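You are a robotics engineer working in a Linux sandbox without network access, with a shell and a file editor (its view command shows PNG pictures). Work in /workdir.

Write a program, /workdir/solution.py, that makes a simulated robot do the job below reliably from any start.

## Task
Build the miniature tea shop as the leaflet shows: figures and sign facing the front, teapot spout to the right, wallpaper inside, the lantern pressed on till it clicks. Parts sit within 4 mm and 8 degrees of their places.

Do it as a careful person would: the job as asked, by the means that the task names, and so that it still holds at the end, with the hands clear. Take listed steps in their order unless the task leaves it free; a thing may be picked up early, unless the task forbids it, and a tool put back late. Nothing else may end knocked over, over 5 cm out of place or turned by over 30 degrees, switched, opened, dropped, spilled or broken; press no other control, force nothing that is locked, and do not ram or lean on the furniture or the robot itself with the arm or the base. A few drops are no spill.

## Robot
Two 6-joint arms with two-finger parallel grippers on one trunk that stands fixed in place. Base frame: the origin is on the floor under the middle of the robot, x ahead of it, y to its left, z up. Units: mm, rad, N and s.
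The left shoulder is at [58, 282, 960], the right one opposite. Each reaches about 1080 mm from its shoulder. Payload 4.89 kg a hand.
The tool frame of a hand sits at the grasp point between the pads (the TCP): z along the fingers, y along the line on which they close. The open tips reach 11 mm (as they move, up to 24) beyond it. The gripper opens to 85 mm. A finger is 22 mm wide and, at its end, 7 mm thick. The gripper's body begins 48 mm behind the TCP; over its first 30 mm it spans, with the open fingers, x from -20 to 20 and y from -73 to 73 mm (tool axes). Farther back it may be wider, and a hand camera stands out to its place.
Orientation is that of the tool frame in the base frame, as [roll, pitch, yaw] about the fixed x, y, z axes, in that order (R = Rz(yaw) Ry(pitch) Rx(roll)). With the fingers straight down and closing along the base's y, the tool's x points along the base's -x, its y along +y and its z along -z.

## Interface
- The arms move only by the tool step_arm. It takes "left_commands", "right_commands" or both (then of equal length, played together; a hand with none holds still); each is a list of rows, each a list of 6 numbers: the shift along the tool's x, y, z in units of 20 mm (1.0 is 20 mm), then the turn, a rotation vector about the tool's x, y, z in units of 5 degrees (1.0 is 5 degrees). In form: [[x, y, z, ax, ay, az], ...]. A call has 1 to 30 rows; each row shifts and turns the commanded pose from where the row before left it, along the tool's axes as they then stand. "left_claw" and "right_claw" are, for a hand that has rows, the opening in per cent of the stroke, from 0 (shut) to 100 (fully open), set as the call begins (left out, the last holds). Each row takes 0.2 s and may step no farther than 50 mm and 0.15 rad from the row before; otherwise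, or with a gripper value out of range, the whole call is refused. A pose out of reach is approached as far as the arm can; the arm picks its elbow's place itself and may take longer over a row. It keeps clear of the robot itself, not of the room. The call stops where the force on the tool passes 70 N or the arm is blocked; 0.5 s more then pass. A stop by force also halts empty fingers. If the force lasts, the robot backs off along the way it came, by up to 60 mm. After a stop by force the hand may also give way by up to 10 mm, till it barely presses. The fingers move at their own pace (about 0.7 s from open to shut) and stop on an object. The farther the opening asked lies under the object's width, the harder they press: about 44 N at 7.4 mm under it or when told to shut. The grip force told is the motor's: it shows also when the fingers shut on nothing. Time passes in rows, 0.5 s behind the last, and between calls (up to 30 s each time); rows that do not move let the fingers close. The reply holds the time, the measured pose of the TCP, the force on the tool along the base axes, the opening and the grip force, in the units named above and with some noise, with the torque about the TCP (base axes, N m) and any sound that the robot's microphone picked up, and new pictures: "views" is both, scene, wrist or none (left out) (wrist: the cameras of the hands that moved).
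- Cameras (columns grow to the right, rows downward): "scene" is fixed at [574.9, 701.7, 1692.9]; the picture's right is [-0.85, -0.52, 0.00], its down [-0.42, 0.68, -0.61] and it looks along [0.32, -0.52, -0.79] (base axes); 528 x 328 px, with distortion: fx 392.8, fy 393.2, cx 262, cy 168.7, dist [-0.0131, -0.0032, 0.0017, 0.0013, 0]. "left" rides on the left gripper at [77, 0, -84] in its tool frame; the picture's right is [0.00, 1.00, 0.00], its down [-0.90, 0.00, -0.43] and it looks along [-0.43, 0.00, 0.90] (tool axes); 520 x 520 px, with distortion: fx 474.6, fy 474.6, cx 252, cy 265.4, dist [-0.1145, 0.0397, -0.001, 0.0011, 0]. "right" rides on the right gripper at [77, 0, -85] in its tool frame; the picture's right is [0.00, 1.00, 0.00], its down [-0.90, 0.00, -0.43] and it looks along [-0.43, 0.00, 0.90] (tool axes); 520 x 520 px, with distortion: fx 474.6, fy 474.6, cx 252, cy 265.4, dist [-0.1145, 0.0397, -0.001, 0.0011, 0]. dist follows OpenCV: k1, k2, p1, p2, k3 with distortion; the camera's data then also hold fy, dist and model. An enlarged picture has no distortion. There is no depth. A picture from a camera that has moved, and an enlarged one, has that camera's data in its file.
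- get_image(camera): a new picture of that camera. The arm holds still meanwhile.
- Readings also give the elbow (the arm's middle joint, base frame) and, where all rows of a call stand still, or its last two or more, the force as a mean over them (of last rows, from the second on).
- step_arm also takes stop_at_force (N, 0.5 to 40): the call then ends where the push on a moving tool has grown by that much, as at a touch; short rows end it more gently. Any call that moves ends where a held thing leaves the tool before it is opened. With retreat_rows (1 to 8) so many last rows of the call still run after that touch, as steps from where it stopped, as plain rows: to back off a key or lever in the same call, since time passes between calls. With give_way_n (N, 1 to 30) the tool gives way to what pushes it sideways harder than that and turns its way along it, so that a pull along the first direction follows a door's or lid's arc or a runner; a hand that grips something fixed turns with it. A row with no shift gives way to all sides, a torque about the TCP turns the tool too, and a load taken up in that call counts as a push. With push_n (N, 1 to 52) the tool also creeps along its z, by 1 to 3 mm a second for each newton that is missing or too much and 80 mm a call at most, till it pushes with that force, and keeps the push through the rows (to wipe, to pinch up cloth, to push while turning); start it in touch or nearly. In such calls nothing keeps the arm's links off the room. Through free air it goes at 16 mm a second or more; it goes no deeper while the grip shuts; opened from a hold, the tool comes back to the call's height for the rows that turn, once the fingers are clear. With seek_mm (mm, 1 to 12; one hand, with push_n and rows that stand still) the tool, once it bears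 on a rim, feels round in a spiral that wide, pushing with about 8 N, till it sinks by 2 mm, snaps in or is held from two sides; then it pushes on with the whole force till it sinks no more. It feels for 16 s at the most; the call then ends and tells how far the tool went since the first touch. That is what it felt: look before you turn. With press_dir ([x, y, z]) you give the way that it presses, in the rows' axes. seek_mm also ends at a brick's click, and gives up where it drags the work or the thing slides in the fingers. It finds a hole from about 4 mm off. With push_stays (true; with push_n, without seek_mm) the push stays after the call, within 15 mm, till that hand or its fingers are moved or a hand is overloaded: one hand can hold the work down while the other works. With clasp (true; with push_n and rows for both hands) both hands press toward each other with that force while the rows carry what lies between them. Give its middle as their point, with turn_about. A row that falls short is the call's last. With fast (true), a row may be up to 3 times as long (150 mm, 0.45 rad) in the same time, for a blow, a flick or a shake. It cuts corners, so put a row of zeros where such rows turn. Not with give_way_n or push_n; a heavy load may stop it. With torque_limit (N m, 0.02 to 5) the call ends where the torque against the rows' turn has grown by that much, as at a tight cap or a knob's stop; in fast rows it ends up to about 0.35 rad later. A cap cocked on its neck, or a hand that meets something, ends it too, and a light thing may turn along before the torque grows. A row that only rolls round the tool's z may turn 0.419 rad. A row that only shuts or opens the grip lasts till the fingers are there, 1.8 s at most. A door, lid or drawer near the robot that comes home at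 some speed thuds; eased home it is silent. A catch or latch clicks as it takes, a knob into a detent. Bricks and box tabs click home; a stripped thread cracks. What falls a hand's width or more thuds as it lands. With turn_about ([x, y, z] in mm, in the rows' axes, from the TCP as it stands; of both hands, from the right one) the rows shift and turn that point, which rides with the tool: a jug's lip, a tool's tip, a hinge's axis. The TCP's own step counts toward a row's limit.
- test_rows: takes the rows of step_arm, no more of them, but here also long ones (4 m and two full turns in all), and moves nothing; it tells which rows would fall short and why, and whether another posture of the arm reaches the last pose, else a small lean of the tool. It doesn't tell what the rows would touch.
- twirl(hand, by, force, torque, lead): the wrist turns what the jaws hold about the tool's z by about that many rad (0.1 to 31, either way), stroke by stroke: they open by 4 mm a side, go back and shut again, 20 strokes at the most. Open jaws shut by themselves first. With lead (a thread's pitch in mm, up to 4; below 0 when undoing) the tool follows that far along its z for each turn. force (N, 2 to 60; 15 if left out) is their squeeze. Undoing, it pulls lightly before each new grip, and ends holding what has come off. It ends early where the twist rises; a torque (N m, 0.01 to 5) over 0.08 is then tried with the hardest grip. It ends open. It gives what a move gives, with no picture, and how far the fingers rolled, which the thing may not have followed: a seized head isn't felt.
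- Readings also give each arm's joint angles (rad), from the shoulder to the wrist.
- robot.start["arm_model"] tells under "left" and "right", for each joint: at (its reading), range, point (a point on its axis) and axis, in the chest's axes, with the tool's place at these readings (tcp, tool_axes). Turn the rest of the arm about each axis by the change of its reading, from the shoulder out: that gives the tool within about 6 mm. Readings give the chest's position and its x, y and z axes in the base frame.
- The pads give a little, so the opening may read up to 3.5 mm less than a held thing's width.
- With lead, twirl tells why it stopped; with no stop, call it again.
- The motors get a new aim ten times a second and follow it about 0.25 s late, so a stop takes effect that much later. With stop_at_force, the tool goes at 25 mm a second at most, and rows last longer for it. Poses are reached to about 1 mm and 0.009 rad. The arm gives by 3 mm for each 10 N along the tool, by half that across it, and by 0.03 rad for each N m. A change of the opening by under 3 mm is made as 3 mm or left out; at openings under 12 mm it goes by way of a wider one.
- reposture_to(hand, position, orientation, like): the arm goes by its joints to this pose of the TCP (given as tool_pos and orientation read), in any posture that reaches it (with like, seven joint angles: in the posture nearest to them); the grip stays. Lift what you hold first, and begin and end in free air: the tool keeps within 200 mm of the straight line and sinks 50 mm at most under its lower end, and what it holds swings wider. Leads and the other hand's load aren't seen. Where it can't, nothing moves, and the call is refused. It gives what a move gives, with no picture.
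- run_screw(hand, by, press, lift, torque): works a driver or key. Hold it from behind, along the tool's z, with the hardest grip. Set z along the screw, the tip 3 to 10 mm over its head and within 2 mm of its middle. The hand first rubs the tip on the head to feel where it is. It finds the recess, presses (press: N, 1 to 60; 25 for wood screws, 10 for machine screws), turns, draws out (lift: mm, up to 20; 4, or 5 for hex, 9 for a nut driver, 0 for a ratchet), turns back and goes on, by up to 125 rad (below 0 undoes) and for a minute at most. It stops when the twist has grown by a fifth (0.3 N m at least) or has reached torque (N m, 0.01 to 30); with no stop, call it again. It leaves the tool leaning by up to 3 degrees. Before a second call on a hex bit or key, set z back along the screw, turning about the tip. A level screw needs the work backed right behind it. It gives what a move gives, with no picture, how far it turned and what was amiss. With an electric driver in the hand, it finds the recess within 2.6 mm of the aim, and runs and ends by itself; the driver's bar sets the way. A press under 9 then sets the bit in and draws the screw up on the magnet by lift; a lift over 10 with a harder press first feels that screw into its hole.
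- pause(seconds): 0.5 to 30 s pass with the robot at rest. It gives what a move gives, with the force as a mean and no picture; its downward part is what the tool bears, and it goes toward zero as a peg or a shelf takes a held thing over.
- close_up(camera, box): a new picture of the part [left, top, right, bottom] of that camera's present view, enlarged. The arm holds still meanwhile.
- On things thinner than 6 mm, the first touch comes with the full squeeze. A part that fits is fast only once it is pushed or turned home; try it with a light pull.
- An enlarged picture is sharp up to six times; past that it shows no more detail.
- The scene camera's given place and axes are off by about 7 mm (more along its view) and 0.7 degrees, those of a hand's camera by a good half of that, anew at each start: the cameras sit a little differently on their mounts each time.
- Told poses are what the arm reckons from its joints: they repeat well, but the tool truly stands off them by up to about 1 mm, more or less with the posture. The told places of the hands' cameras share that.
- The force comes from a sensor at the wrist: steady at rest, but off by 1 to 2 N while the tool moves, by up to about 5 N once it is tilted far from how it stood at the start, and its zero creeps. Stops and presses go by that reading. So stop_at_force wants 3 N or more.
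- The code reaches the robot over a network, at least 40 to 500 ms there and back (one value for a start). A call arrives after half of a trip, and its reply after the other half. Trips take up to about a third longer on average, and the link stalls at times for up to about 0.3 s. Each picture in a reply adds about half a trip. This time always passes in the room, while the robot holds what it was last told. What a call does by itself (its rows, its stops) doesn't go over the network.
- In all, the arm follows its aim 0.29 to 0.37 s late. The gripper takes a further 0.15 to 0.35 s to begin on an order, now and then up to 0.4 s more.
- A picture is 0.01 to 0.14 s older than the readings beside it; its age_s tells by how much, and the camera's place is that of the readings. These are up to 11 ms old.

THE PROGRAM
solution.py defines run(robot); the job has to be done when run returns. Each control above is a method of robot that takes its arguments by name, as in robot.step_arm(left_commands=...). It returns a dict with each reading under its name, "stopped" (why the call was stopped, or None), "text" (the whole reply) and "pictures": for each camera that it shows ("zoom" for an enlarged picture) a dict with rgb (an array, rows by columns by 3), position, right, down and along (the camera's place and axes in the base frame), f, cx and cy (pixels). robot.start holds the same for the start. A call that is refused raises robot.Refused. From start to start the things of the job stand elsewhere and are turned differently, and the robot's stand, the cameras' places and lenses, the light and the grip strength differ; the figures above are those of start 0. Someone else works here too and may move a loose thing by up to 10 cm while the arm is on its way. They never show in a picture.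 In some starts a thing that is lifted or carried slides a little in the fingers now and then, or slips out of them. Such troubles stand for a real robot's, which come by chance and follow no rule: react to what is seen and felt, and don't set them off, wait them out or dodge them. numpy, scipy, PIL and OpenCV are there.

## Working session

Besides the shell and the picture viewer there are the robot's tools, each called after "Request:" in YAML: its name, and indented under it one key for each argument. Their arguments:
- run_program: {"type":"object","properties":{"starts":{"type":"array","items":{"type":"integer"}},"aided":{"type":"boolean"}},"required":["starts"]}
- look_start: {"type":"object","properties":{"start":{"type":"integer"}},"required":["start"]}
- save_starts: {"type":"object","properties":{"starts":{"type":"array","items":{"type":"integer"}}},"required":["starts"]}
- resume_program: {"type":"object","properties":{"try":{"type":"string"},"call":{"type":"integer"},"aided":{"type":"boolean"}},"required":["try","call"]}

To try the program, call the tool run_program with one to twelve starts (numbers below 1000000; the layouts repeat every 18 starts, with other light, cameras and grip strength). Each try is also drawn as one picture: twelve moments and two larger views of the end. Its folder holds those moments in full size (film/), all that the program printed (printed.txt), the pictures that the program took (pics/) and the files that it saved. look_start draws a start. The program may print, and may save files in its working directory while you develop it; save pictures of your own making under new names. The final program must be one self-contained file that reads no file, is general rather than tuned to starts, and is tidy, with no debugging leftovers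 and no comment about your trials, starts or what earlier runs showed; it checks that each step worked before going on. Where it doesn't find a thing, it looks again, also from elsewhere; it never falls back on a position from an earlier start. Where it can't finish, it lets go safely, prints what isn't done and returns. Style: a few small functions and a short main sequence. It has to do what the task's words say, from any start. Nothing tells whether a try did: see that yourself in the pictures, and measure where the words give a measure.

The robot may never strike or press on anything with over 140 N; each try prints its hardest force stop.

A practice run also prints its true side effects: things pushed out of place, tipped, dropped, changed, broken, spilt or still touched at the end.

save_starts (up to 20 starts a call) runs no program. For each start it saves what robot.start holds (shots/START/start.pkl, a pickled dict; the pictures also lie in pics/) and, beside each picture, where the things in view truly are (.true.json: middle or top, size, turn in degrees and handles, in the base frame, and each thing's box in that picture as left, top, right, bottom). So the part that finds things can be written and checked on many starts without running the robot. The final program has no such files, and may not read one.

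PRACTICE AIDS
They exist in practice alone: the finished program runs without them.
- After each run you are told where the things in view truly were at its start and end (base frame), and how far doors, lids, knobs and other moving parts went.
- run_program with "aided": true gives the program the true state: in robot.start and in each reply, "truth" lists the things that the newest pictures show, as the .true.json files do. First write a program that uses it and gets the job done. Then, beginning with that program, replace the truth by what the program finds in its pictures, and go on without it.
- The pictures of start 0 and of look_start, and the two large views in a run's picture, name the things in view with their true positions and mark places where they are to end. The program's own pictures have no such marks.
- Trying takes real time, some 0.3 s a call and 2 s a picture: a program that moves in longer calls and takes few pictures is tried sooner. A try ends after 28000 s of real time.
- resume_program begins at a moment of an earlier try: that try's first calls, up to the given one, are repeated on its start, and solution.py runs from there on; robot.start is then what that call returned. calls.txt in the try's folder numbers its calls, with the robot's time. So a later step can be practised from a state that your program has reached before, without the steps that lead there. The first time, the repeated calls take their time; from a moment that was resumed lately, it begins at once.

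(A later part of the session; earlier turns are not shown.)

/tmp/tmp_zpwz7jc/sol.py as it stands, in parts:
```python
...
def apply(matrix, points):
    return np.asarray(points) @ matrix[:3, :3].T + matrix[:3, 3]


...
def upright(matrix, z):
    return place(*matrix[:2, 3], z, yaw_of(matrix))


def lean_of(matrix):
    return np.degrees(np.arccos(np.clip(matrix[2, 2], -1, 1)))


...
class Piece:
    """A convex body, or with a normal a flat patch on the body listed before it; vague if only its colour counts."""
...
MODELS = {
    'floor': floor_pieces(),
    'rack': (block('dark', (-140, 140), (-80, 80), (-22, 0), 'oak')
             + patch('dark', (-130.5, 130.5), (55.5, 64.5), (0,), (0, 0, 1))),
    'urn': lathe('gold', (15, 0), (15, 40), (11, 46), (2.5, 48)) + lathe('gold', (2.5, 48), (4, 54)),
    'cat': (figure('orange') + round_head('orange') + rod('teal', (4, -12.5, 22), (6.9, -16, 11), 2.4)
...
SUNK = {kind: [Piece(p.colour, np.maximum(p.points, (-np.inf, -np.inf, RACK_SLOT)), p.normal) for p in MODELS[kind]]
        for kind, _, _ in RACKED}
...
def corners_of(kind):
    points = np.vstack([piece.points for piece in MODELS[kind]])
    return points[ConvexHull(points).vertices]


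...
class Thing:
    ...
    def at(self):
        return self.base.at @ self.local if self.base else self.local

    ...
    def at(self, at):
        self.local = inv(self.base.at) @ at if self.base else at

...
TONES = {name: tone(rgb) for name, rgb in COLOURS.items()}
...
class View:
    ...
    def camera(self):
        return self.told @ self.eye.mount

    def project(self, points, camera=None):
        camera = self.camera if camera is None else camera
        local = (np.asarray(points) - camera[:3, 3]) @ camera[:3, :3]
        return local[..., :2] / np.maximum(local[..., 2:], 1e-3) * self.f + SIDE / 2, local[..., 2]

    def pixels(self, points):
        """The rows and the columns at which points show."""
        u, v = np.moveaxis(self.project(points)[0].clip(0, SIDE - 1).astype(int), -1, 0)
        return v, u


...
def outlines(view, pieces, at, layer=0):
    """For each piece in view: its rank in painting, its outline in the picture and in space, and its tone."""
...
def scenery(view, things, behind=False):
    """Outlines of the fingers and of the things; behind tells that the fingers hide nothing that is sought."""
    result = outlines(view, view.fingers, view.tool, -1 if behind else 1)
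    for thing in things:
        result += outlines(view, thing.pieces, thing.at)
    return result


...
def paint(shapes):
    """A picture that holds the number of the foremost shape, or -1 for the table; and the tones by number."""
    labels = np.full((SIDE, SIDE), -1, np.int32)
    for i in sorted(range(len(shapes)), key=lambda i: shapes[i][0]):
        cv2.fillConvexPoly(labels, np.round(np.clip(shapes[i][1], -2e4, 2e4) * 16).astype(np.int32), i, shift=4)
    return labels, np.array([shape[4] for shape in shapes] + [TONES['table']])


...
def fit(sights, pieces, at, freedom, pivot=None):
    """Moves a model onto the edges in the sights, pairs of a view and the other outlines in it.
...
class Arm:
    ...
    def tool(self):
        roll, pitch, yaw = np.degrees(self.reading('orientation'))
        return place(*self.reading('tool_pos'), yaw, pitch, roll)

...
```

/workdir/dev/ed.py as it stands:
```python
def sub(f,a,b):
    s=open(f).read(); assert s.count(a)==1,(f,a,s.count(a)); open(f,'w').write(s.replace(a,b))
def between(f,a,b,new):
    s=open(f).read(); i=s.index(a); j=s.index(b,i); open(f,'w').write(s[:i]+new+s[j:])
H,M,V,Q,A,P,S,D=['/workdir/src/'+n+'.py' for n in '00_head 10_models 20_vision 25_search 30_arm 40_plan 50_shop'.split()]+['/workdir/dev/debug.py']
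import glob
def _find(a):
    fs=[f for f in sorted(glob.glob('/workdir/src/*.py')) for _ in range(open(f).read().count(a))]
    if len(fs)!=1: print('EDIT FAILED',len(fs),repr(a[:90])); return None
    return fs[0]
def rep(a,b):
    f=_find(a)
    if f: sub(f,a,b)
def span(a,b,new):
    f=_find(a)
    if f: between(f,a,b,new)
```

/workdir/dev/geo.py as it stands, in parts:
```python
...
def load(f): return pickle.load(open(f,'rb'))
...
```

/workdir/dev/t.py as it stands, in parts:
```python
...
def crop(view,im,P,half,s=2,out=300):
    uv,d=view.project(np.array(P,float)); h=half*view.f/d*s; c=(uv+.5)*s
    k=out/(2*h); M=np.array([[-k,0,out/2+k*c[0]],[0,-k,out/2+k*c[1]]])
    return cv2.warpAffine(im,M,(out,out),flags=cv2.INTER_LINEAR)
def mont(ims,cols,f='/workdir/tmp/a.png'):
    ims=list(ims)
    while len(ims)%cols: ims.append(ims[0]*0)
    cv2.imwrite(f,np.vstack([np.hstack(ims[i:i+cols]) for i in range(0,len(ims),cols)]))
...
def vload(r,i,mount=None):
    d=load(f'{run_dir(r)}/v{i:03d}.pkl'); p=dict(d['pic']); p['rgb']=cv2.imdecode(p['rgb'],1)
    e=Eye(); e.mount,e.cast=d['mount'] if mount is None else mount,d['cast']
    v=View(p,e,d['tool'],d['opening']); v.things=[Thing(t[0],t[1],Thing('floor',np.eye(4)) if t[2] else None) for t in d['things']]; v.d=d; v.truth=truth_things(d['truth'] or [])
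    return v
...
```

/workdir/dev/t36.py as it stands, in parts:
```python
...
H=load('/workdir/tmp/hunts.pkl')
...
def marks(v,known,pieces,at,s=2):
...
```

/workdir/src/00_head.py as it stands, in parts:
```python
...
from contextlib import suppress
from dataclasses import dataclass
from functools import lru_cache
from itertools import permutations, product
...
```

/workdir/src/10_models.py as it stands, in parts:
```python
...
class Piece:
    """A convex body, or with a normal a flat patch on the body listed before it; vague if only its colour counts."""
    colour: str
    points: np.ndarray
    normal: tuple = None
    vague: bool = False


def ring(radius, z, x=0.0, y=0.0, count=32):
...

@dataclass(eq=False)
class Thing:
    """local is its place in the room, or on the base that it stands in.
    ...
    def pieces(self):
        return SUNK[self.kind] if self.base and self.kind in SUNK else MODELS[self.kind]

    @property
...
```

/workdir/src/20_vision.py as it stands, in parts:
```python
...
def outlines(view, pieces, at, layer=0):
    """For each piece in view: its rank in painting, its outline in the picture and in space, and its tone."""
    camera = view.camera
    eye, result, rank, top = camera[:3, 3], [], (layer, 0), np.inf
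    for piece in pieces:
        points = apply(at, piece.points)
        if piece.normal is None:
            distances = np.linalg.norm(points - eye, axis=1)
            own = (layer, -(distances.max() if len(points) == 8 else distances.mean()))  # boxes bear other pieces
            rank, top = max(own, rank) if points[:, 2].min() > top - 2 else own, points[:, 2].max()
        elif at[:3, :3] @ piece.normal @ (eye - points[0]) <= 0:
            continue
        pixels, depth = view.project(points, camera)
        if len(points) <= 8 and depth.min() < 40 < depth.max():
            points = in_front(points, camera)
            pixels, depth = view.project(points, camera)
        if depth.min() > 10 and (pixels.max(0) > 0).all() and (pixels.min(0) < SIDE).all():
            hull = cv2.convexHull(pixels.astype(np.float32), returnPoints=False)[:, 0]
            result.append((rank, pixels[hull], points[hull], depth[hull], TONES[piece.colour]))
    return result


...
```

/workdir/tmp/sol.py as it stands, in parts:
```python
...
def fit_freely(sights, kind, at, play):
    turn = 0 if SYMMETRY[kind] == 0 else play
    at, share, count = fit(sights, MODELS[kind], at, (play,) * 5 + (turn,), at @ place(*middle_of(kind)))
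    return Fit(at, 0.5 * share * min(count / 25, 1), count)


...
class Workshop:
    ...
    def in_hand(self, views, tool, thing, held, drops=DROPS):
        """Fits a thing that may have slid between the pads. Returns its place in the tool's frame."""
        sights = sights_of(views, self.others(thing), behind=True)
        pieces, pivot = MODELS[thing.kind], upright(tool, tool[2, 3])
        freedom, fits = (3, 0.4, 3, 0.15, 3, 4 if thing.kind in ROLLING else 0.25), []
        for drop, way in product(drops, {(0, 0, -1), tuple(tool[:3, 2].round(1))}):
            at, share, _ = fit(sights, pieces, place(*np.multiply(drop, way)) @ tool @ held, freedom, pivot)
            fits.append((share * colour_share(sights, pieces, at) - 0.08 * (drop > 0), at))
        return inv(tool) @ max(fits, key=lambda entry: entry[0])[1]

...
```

View /workdir/tmp/a.png

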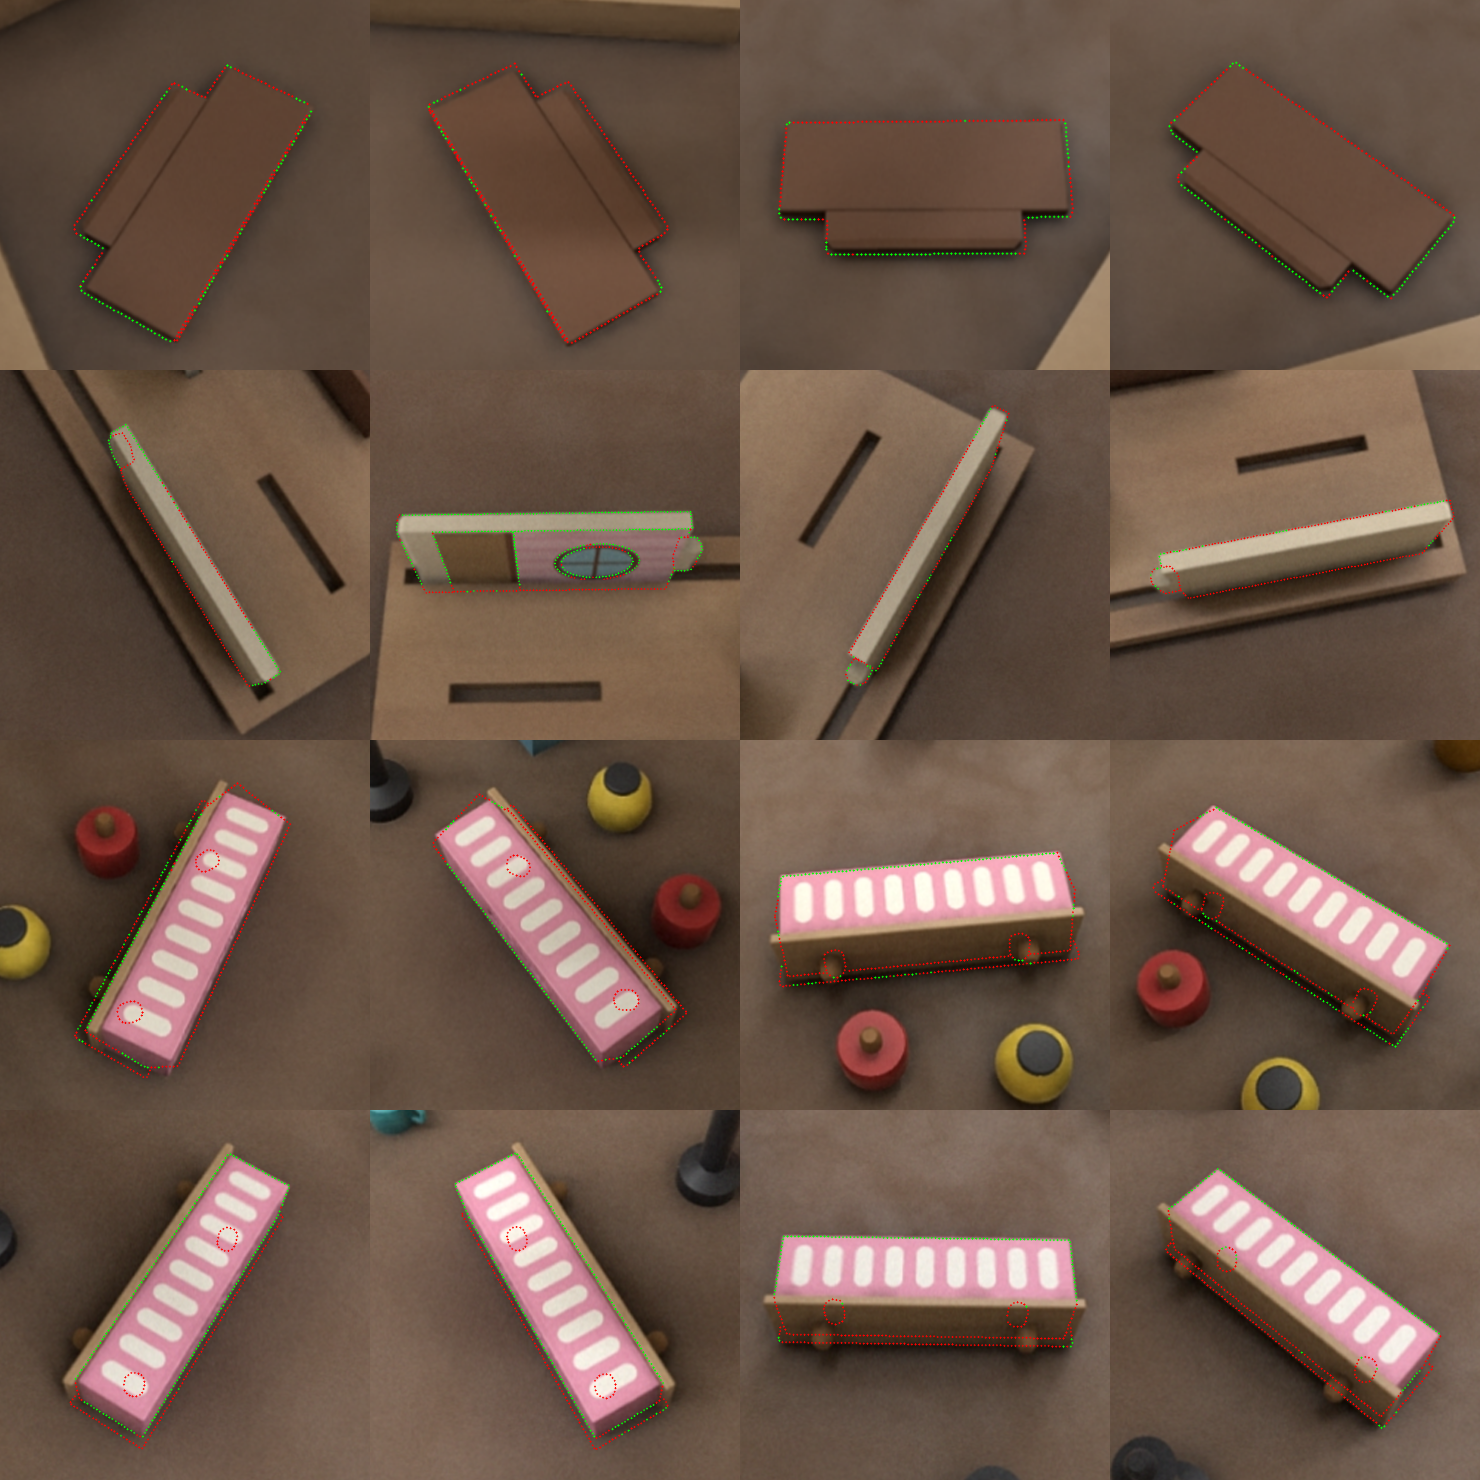

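```bash
cd /workdir && cp -r src src_c7 && cd dev && cat > /tmp/e.py <<'EOF'
from ed import *
rep("from dataclasses import dataclass\n","from dataclasses import dataclass, replace\n")
rep('''    normal: tuple = None
    vague: bool = False
''','''    normal: tuple = None
    vague: bool = False
    light: float = 0.0
''')
rep('''@dataclass(eq=False)
class Thing:''','''def posed(kind, at):
    """A model's pieces as they are lit in that attitude: the more a face looks up, the brighter it is."""
    pieces, up = [], at[2, :3]
    for piece in MODELS[kind] if lean_of(at) > 30 else []:
        gain = max(up @ piece.normal, 0) - piece.normal[2] if piece.normal else 0
        pieces.append(replace(piece, light=0.2 * gain))
        for normal in np.diag(np.sign(up))[np.abs(up) > 0.3] if len(piece.points) == 8 else []:
            face = piece.points[np.argsort(piece.points @ normal)[4:]]
            pieces.append(Piece(piece.colour, face, tuple(normal), light=0.2 * up @ normal))
    return pieces or MODELS[kind]


@dataclass(eq=False)
class Thing:''')
rep('''        return SUNK[self.kind] if self.base and self.kind in SUNK else MODELS[self.kind]
''','''        if self.base and self.kind in SUNK:
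            return SUNK[self.kind]
        return posed(self.kind, self.at) if self.known else MODELS[self.kind]
''')
rep('''    eye, result, rank, top = camera[:3, 3], [], (layer, 0), np.inf
    for piece in pieces:
        points = apply(at, piece.points)
        if piece.normal is None:
            distances = np.linalg.norm(points - eye, axis=1)
            own = (layer, -(distances.max() if len(points) == 8 else distances.mean()))  # boxes bear other pieces
            rank, top = max(own, rank) if points[:, 2].min() > top - 2 else own, points[:, 2].max()
''','''    eye, result, rank, top = camera[:3, 3], [], 0, np.inf
    for piece in pieces:
        points = apply(at, piece.points)
        if piece.normal is None:
            distances, foot = np.linalg.norm(points - eye, axis=1), piece.points[:, 2].min()
            own = -(distances.max() if len(points) == 8 else distances.mean())  # boxes bear other pieces
            from_below = (eye - at[:3, 3]) @ at[:3, 2] < foot
            rank = min(own, rank - 0.01) if from_below else max(own, rank) if foot > top - 2 else own
            top = piece.points[:, 2].max()
''')
rep('''            result.append((rank, pixels[hull], points[hull], depth[hull], TONES[piece.colour]))
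''','''            shade = TONES[piece.colour] + np.float32([0, 0, piece.light])
            result.append(((layer, rank), pixels[hull], points[hull], depth[hull], shade))
''')
rep("at, share, count = fit(sights, MODELS[kind], at, (play,)","at, share, count = fit(sights, posed(kind, at), at, (play,)")
rep("pieces, pivot = MODELS[thing.kind], upright(tool, tool[2, 3])","pieces, pivot = posed(thing.kind, tool @ held), upright(tool, tool[2, 3])")
EOF
PYTHONPATH=. python /tmp/e.py; python t36.py show 41 45 16 31
```

```text
41 sign 0.41 0.37 n1269 ['0.20', '0.15'] [-1.   0.4 -2.1] up [-0.01  1.    0.  ] 24s
45 short wall 0.39 0.37 n1886 ['0.23', '0.23'] [ 0.  -0.  -0.2] up [-1.   -0.01  0.  ] 28s
16 counter 0.25 0.26 n1639 ['0.23', '0.19'] [ 0.5 -0.5  1.3] up [0.   0.99 0.14] 30s
31 counter 0.23 0.25 n1659 ['0.22', '0.22'] [ 2.3 -4.5  4.9] up [-0.    0.99  0.14] 28s
```

View /workdir/tmp/a.png

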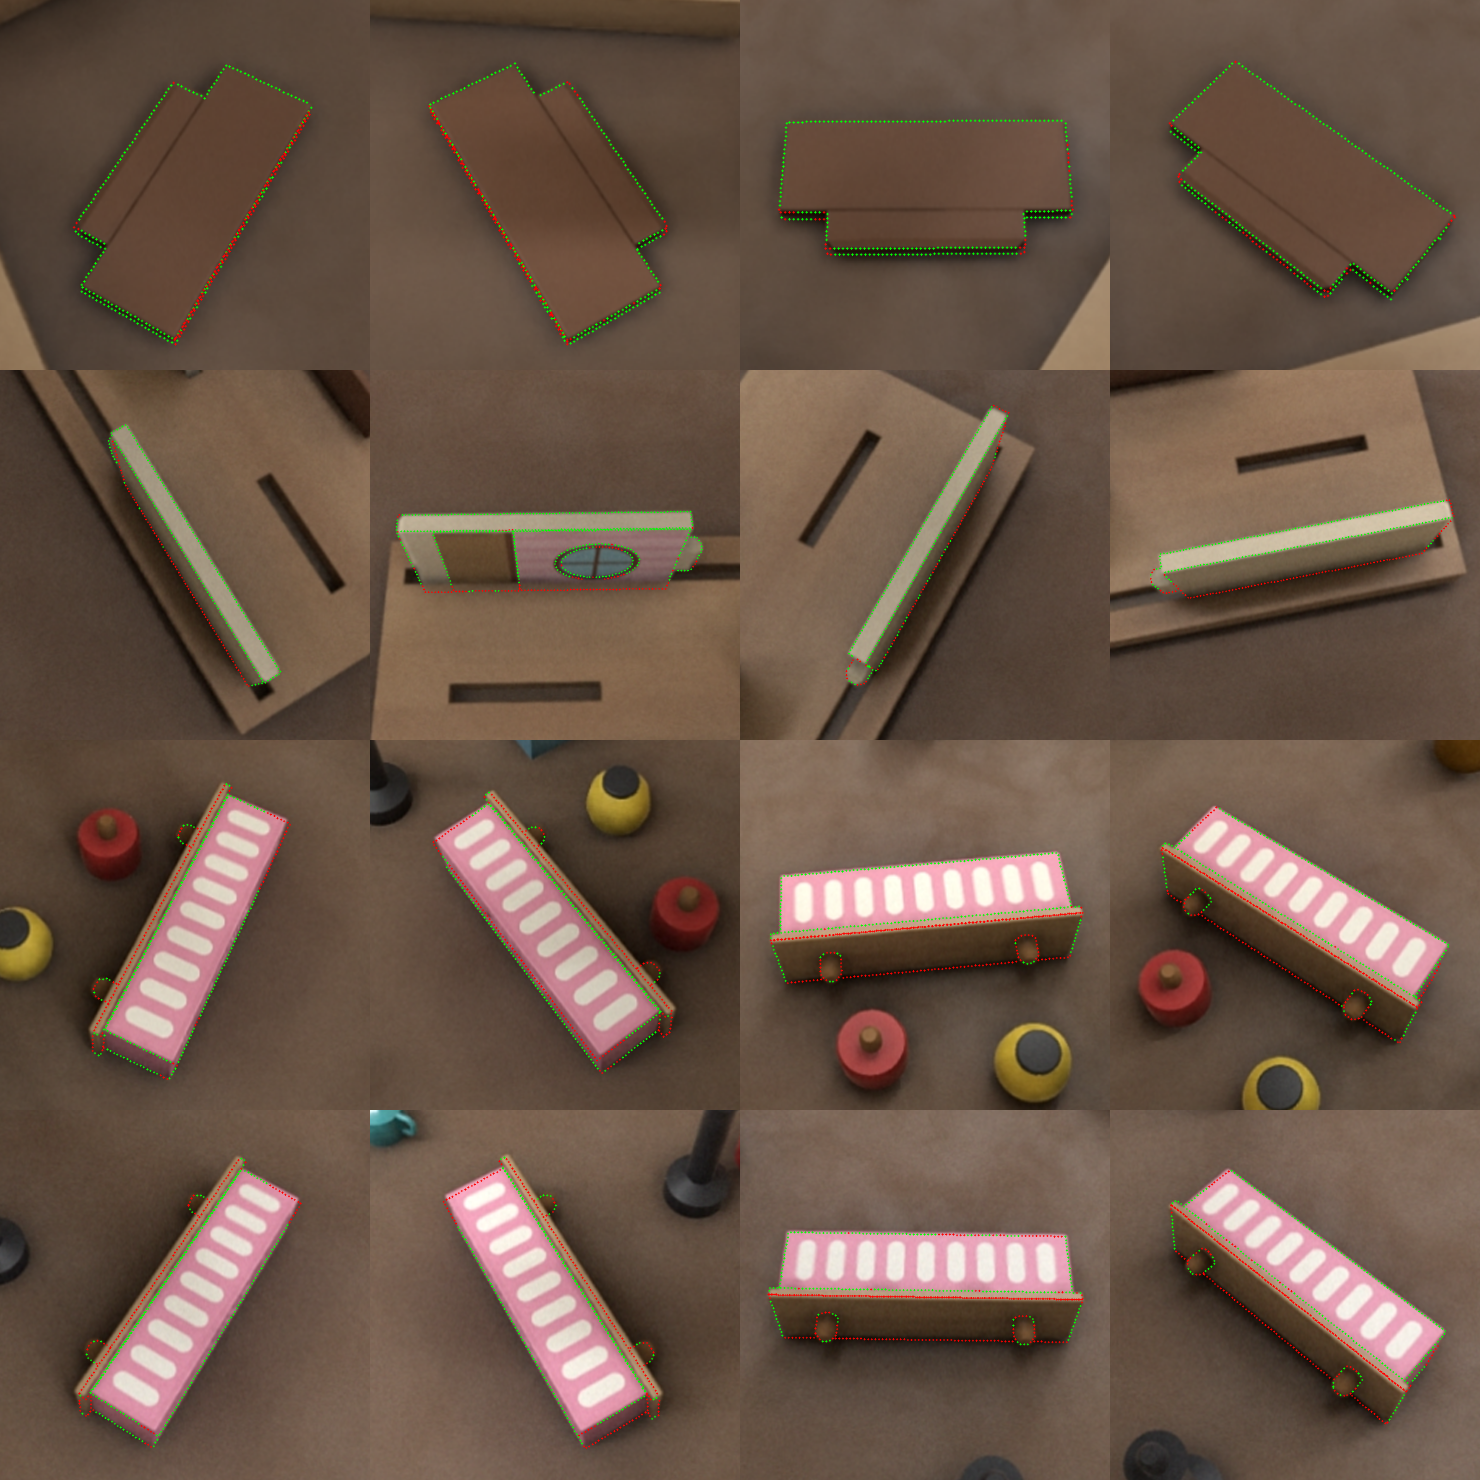

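```bash
cd /workdir/dev && sed -i 's/light=0.2 \*/light=0.26 */' ../src/10_models.py && (python t36.py 0 1 3 5 6 8 9 10 11 12 16 17 18 19 20 > /tmp/o1 & python t36.py 23 28 30 31 33 34 36 37 41 42 44 45 47 50 4 13 > /tmp/o2; wait; cat /tmp/o1 /tmp/o2)
```

```text
0 counter 0.35 0.35 n1818 ['0.35', '0.35'] [ 0.  -0.1 -0. ] up [0.   0.02 1.  ] 30s
1 short wall 0.31 0.31 n1473 ['0.38', '0.36'] [ 6.8  8.2 -3.1] up [0.47 0.88 0.07] 27s
3 counter 0.23 0.27 n1880 ['0.22', '0.29'] [-0.4 -0.1 -1.9] up [0.   0.99 0.14] 39s
5 short wall 0.39 0.37 n3316 ['0.37', '0.36'] [-0.   0.  -0.1] up [-0.09 -0.96  0.25] 23s
6 short wall 0.36 0.37 n3379 ['0.35', '0.36'] [-0.   0.  -0.1] up [ 0.   -1.    0.01] 27s
8 short wall 0.40 0.39 n2990 ['0.35', '0.36'] [-0.1 -0.  -0.1] up [ 0.01 -1.    0.02] 30s
9 sign 0.28 0.29 n2040 ['0.36', '0.37'] [-0.2 -0.   0.2] up [ 0. -1.  0.] 33s
10 sign 0.30 0.29 n832 ['0.38', '0.36'] [-0.1 -0.   0.5] up [-1.    0.01 -0.  ] 29s
11 sign 0.33 0.32 n1163 ['0.33', '0.32'] [0. 0. 0.] up [-0.   -0.01  1.  ] 29s
12 sign 0.21 0.20 n732 ['0.41', '0.40'] [-0.2  0.3  0.8] up [ 0.  1. -0.] 24s
16 counter 0.26 0.26 n1617 ['0.23', '0.19'] [ 0.5 -0.5  1.3] up [0.   0.99 0.14] 30s
17 counter 0.23 0.27 n1852 ['0.22', '0.27'] [-1.1  1.1 -2.3] up [ 0.01 -0.99  0.12] 31s
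18 counter 0.33 0.32 n1193 ['0.31', '0.30'] [-0.2 -0.1  0.1] up [-0.99  0.    0.11] 31s
19 short wall 0.35 0.35 n1595 ['0.30', '0.27'] [ 0.3 -0.1 -0.6] up [-0.05  0.97  0.24] 23s
20 short wall 0.34 0.35 n1732 ['0.28', '0.28'] [ 0.3 -0.1 -0.6] up [-0.05  0.97  0.22] 21s
23 rabbit 0.38 0.37 n1123 ['0.38', '0.38'] [-0.   0.   0.1] up [ 0.02 -1.    0.01] 33s
28 counter 0.42 0.36 n2537 ['0.33', '0.28'] [ 0.3 -0.4  0.6] up [-0.    1.    0.09] 32s
30 short wall 0.43 0.42 n1956 ['0.37', '0.37'] [-0.   0.1 -0.1] up [ 0.09  0.99 -0.07] 25s
31 counter 0.22 0.32 n2205 ['0.22', '0.22'] [ 2.7 -4.8  6.5] up [-0.   -1.    0.09] 34s
33 short wall 0.36 0.36 n1484 ['0.28', '0.29'] [ 0.   0.  -0.1] up [ 0.02  0.95 -0.32] 21s
34 counter 0.27 0.33 n2150 ['0.23', '0.29'] [-0.5 -0.1  0.6] up [ 0.   -1.    0.07] 34s
36 short wall 0.43 0.41 n1447 ['0.30', '0.30'] [ 0.  -0.  -0.1] up [-1.   -0.01 -0.  ] 32s
37 short wall 0.36 0.36 n2110 ['0.23', '0.24'] [-0.  -0.  -0.3] up [-1. -0.  0.] 32s
41 sign 0.41 0.36 n1218 ['0.20', '0.15'] [-1.1  0.4 -2.2] up [-0.01  1.    0.  ] 28s
42 counter 0.34 0.34 n2235 ['0.31', '0.28'] [-0.4  0.1  0.5] up [-0.    1.    0.07] 34s
44 short wall 0.43 0.44 n2995 ['0.36', '0.37'] [ 0.  -0.  -0.2] up [-0.93 -0.37  0.  ] 35s
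45 short wall 0.39 0.37 n1908 ['0.23', '0.23'] [ 0.  -0.  -0.2] up [-1.   -0.01 -0.  ] 31s
47 short wall 0.39 0.38 n1873 ['0.30', '0.24'] [ 0.  -0.1 -0.2] up [-1.   -0.01  0.  ] 31s
50 short wall 0.38 0.36 n1892 ['0.22', '0.21'] [ 0.2 -0.1 -0.3] up [-1. -0.  0.] 32s
4 counter 0.07 0.06 n385 ['0.08', '0.02'] [ 80.1  90.9 -23.4] up [ 0.    0.98 -0.18] 32s
13 sign 0.24 0.25 n383 ['0.05', '0.05'] [ 170.3 -280.2   54.6] up [-1.   -0.04  0.01] 25s
```

```bash
cd /workdir/dev && cat > t37.py <<'EOF'
from t36 import *
ims=[]
for i in sys.argv[1:]:
    h=H[int(i)]; vs=[vload(h['run'],k) for k in h['ids'][4:8]]; th=Thing(h['kind'],load(f'/workdir/tmp/hunt_{i}.pkl'))
    ims+=[crop(v,marks(v,vs[0].things,th.pieces,th.at),th.middle,np.linalg.norm(np.ptp(corners_of(h['kind']),axis=0))*.58,out=330) for v in vs[-4:][1:3]]
    acc={}
    for v in vs:
        own=outlines(v,th.pieces,th.at); lab,tones=paint(own+scenery(v,vs[0].things))
        for k in range(len(own)):
            m=cv2.erode((lab==k).astype(np.uint8),np.ones((3,3)))>0
            if m.sum()>150: acc.setdefault(tuple(tones[k].round(2)),[]).append(np.median(v.raw_tones[m],0)-v.eye.cast-tones[k])
    print(i,h['kind'],*[f'{np.array(k)}:{np.mean(d,0)}' for k,d in acc.items()],sep='\n  ')
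mont(ims,4)
EOF
python t37.py 1 12 9 16 41 13
```

```text
1
  short wall
  [ 0.05 -0.16  2.02]:[ 0.11  0.02 -0.33]
  [ 0.05 -0.13  2.08]:[ 0.09 -0.05 -0.17]
  [ 0.05 -0.16  2.13]:[ 0.01 -0.   -0.17]
12
  sign
  [ 0.29 -0.16  1.91]:[-0.   -0.06 -0.19]
  [ 0.45 -0.33  1.42]:[-0.16  0.07  0.23]
9
  sign
  [ 0.29 -0.16  1.91]:[-0.03 -0.04 -0.19]
  [-0.53 -0.01  2.13]:[ 0.01  0.01 -0.27]
  [ 0.06 -0.1   2.07]:[-0.04  0.04 -0.02]
  [ 0.45 -0.33  1.43]:[-0.16  0.05  0.09]
16
  counter
  [0.24 0.03 1.89]:[ 0.17  0.02 -0.19]
  [0.24 0.03 2.15]:[ 0.08  0.06 -0.1 ]
  [ 0.23 -0.33  1.94]:[-0.02  0.16 -0.  ]
  [ 0.17 -0.23  1.75]:[ 0.1  -0.14 -0.16]
  [ 0.27 -0.35  1.81]:[ 0.04 -0.07 -0.22]
41
  sign
  [ 0.29 -0.16  1.91]:[-0.01 -0.05 -0.19]
  [ 0.29 -0.16  1.65]:[-0.04 -0.03 -0.26]
13
  sign
  [ 0.29 -0.16  1.65]:[-0.28  0.16 -0.86]
  [ 0.45 -0.33  1.43]:[-0.45  0.32 -0.63]
```

View /workdir/tmp/a.png

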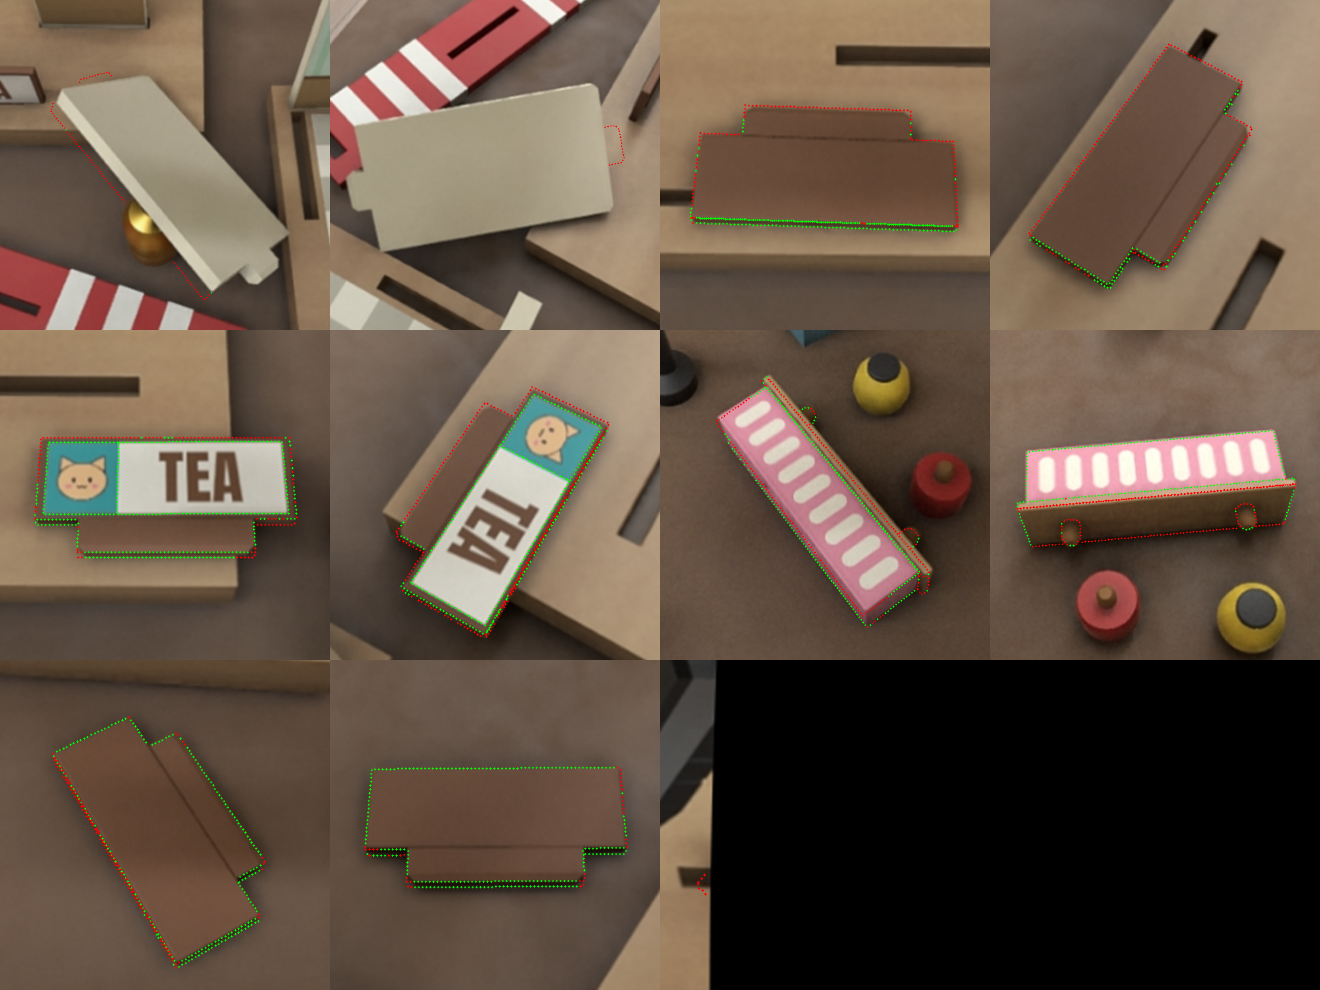

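```bash
cd /workdir/dev && cat > /tmp/e.py <<'EOF'
from ed import *
span("def posed(kind, at):","@dataclass(eq=False)",'''def posed(kind, at):
    """A model's pieces as they are lit in that attitude: the more a flat face looks up, the brighter it is."""
    pieces, up = [], at[2, :3]
    for piece in MODELS[kind] if lean_of(at) > 30 else []:
        boxy = len(piece.points) == 8
        gain = max(up @ piece.normal, 0) - piece.normal[2] - 0.5 if piece.normal else -0.5 * boxy
        pieces.append(replace(piece, light=0.26 * gain))
        for normal in np.diag(np.sign(up))[np.abs(up) > 0.3] if boxy else []:
            face = piece.points[np.argsort(piece.points @ normal)[4:]]
            pieces.append(Piece(piece.colour, face, tuple(normal), light=0.26 * (up @ normal - 0.5)))
    return pieces or MODELS[kind]


''')
EOF
PYTHONPATH=. python /tmp/e.py; (python t36.py 1 3 5 9 10 12 16 17 19 > /tmp/o1 & python t36.py 28 31 33 34 37 41 45 50 18 > /tmp/o2; wait; cat /tmp/o1 /tmp/o2)
```

```text
1 short wall 0.32 0.30 n1389 ['0.38', '0.36'] [-0.9  1.7 -3.8] up [-0.47  0.88 -0.07] 26s
3 counter 0.18 0.30 n2167 ['0.22', '0.29'] [ 0.  -0.1 -0.2] up [0.   1.   0.09] 34s
5 short wall 0.37 0.35 n3135 ['0.37', '0.36'] [ 0.1 -0.1 -0.1] up [-0.09 -0.96  0.26] 24s
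9 sign 0.32 0.34 n2370 ['0.36', '0.37'] [-0.  -0.1  0.1] up [ 0.   -1.    0.02] 33s
10 sign 0.39 0.36 n1046 ['0.38', '0.36'] [-0.1 -0.   0.1] up [-1.  0. -0.] 26s
12 sign 0.32 0.38 n1368 ['0.41', '0.40'] [-0.1  0.1  0.6] up [ 0.    1.   -0.01] 22s
16 counter 0.25 0.25 n1560 ['0.23', '0.19'] [ 0.4 -0.5  1.2] up [-0.   -0.99  0.14] 27s
17 counter 0.25 0.21 n1151 ['0.22', '0.27'] [ -4.3   4.5 -10.4] up [-0.01  0.08 -1.  ] 29s
19 short wall 0.30 0.30 n1361 ['0.30', '0.27'] [ 0.4 -0.1 -0.5] up [-0.05  0.97  0.24] 23s
28 counter 0.30 0.32 n2145 ['0.33', '0.28'] [ 0.3 -0.4  0.8] up [-0.    1.    0.09] 32s
31 counter 0.21 0.30 n2009 ['0.22', '0.22'] [ 2.7 -4.8  6.5] up [-0.   -1.    0.09] 32s
33 short wall 0.33 0.34 n1387 ['0.28', '0.29'] [ 0.   0.1 -0.1] up [ 0.02  0.95 -0.32] 21s
34 counter 0.27 0.25 n1509 ['0.23', '0.29'] [-0.1 -0.1  0.3] up [-0.   -0.99  0.16] 33s
37 short wall 0.36 0.35 n2122 ['0.23', '0.24'] [ 0.  -0.  -0.3] up [-1. -0.  0.] 29s
41 sign 0.33 0.33 n1115 ['0.20', '0.15'] [-0.9  0.4 -2.1] up [-0.01  1.    0.  ] 24s
45 short wall 0.36 0.34 n1787 ['0.23', '0.23'] [ 1.1  0.2 -0.2] up [-1.    0.02 -0.  ] 29s
50 short wall 0.36 0.35 n1846 ['0.22', '0.21'] [ 0.9  0.1 -0.3] up [-1.    0.02  0.  ] 30s
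18 counter 0.24 0.23 n869 ['0.31', '0.30'] [-0.1 -0.  -0.1] up [-0.99  0.    0.11] 29s
```

```bash
cd /workdir/dev && sed -i 's/marks(v,vs\[0\].things/marks(v,known/; s/scenery(v,vs\[0\].things)/scenery(v,known)/; s/^    h=H\[int(i)\];/    h=H[int(i)]; known=vload(h["run"],h["ids"][0]).things;/' t37.py && python t37.py 1 28 | tail -12 && python - <<'EOF'
from t36 import *
h=H[28]; at=load('/workdir/tmp/hunt_28.pkl'); ims=[]
for k in h['ids'][5:7]:
    v=vload(h['run'],k); X,Z=np.meshgrid(np.arange(-66,66,.1),np.arange(36,-4,-.1))
    uv=v.project(apply(at,np.stack([X,0*X+14,Z],-1)))[0].astype(np.float32)
    im=np.clip(cv2.remap(v.rgb,uv,None,cv2.INTER_CUBIC),0,255).astype(np.uint8)[...,::-1].copy()
    g=im[200:240,:,1].mean(0); th=(g.max()+np.percentile(g[150:1150],20))/2; e=np.nonzero(np.diff(g>th))[0]; print((e/10-66).round(1))
    g=im[:,650:670,1].mean(1); print(36-np.nonzero(np.diff(g>th))[0]/10, im[220,660],im[220,720])
    ims.append(im)
a=cv2.imread('/workdir/tmp/a.png'); cv2.imwrite('/workdir/tmp/a.png',np.vstack([a,ims[0]]))
EOF
```

```text
  short wall
  [ 0.05 -0.16  1.77]:[ 0.1  -0.04  0.01]
  [ 0.05 -0.16  1.89]:[ 0.11  0.02 -0.2 ]
  [ 0.05 -0.16  2.  ]:[ 0.01  0.   -0.01]
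  [ 0.05 -0.13  2.08]:[ 0.   -0.02 -0.08]
28
  counter
  [0.24 0.03 2.02]:[0.09 0.06 0.05]
  [ 0.23 -0.33  1.81]:[-0.03  0.09  0.12]
  [ 0.27 -0.35  1.81]:[ 0.04 -0.08 -0.23]
  [0.24 0.03 1.76]:[0.19 0.09 0.06]
  [ 0.17 -0.23  1.61]:[ 0.06 -0.04  0.1 ]
[-36.6 -31.4 -25.6 -19.5 -14.4  -8.1  -2.9   3.5   8.6  15.1  19.8  26.6  31.3  38.1  42.8  49.7]
[22.5  5.2] [206 208 205] [161 136 196]
[-48.5 -43.  -37.3 -31.4 -25.9 -19.8 -14.7  -8.4  -3.3   3.2   8.2  14.7  19.5  26.   31.   37.5  42.4  49.1]
[22.6  5.1] [217 223 219] [175 147 211]
```

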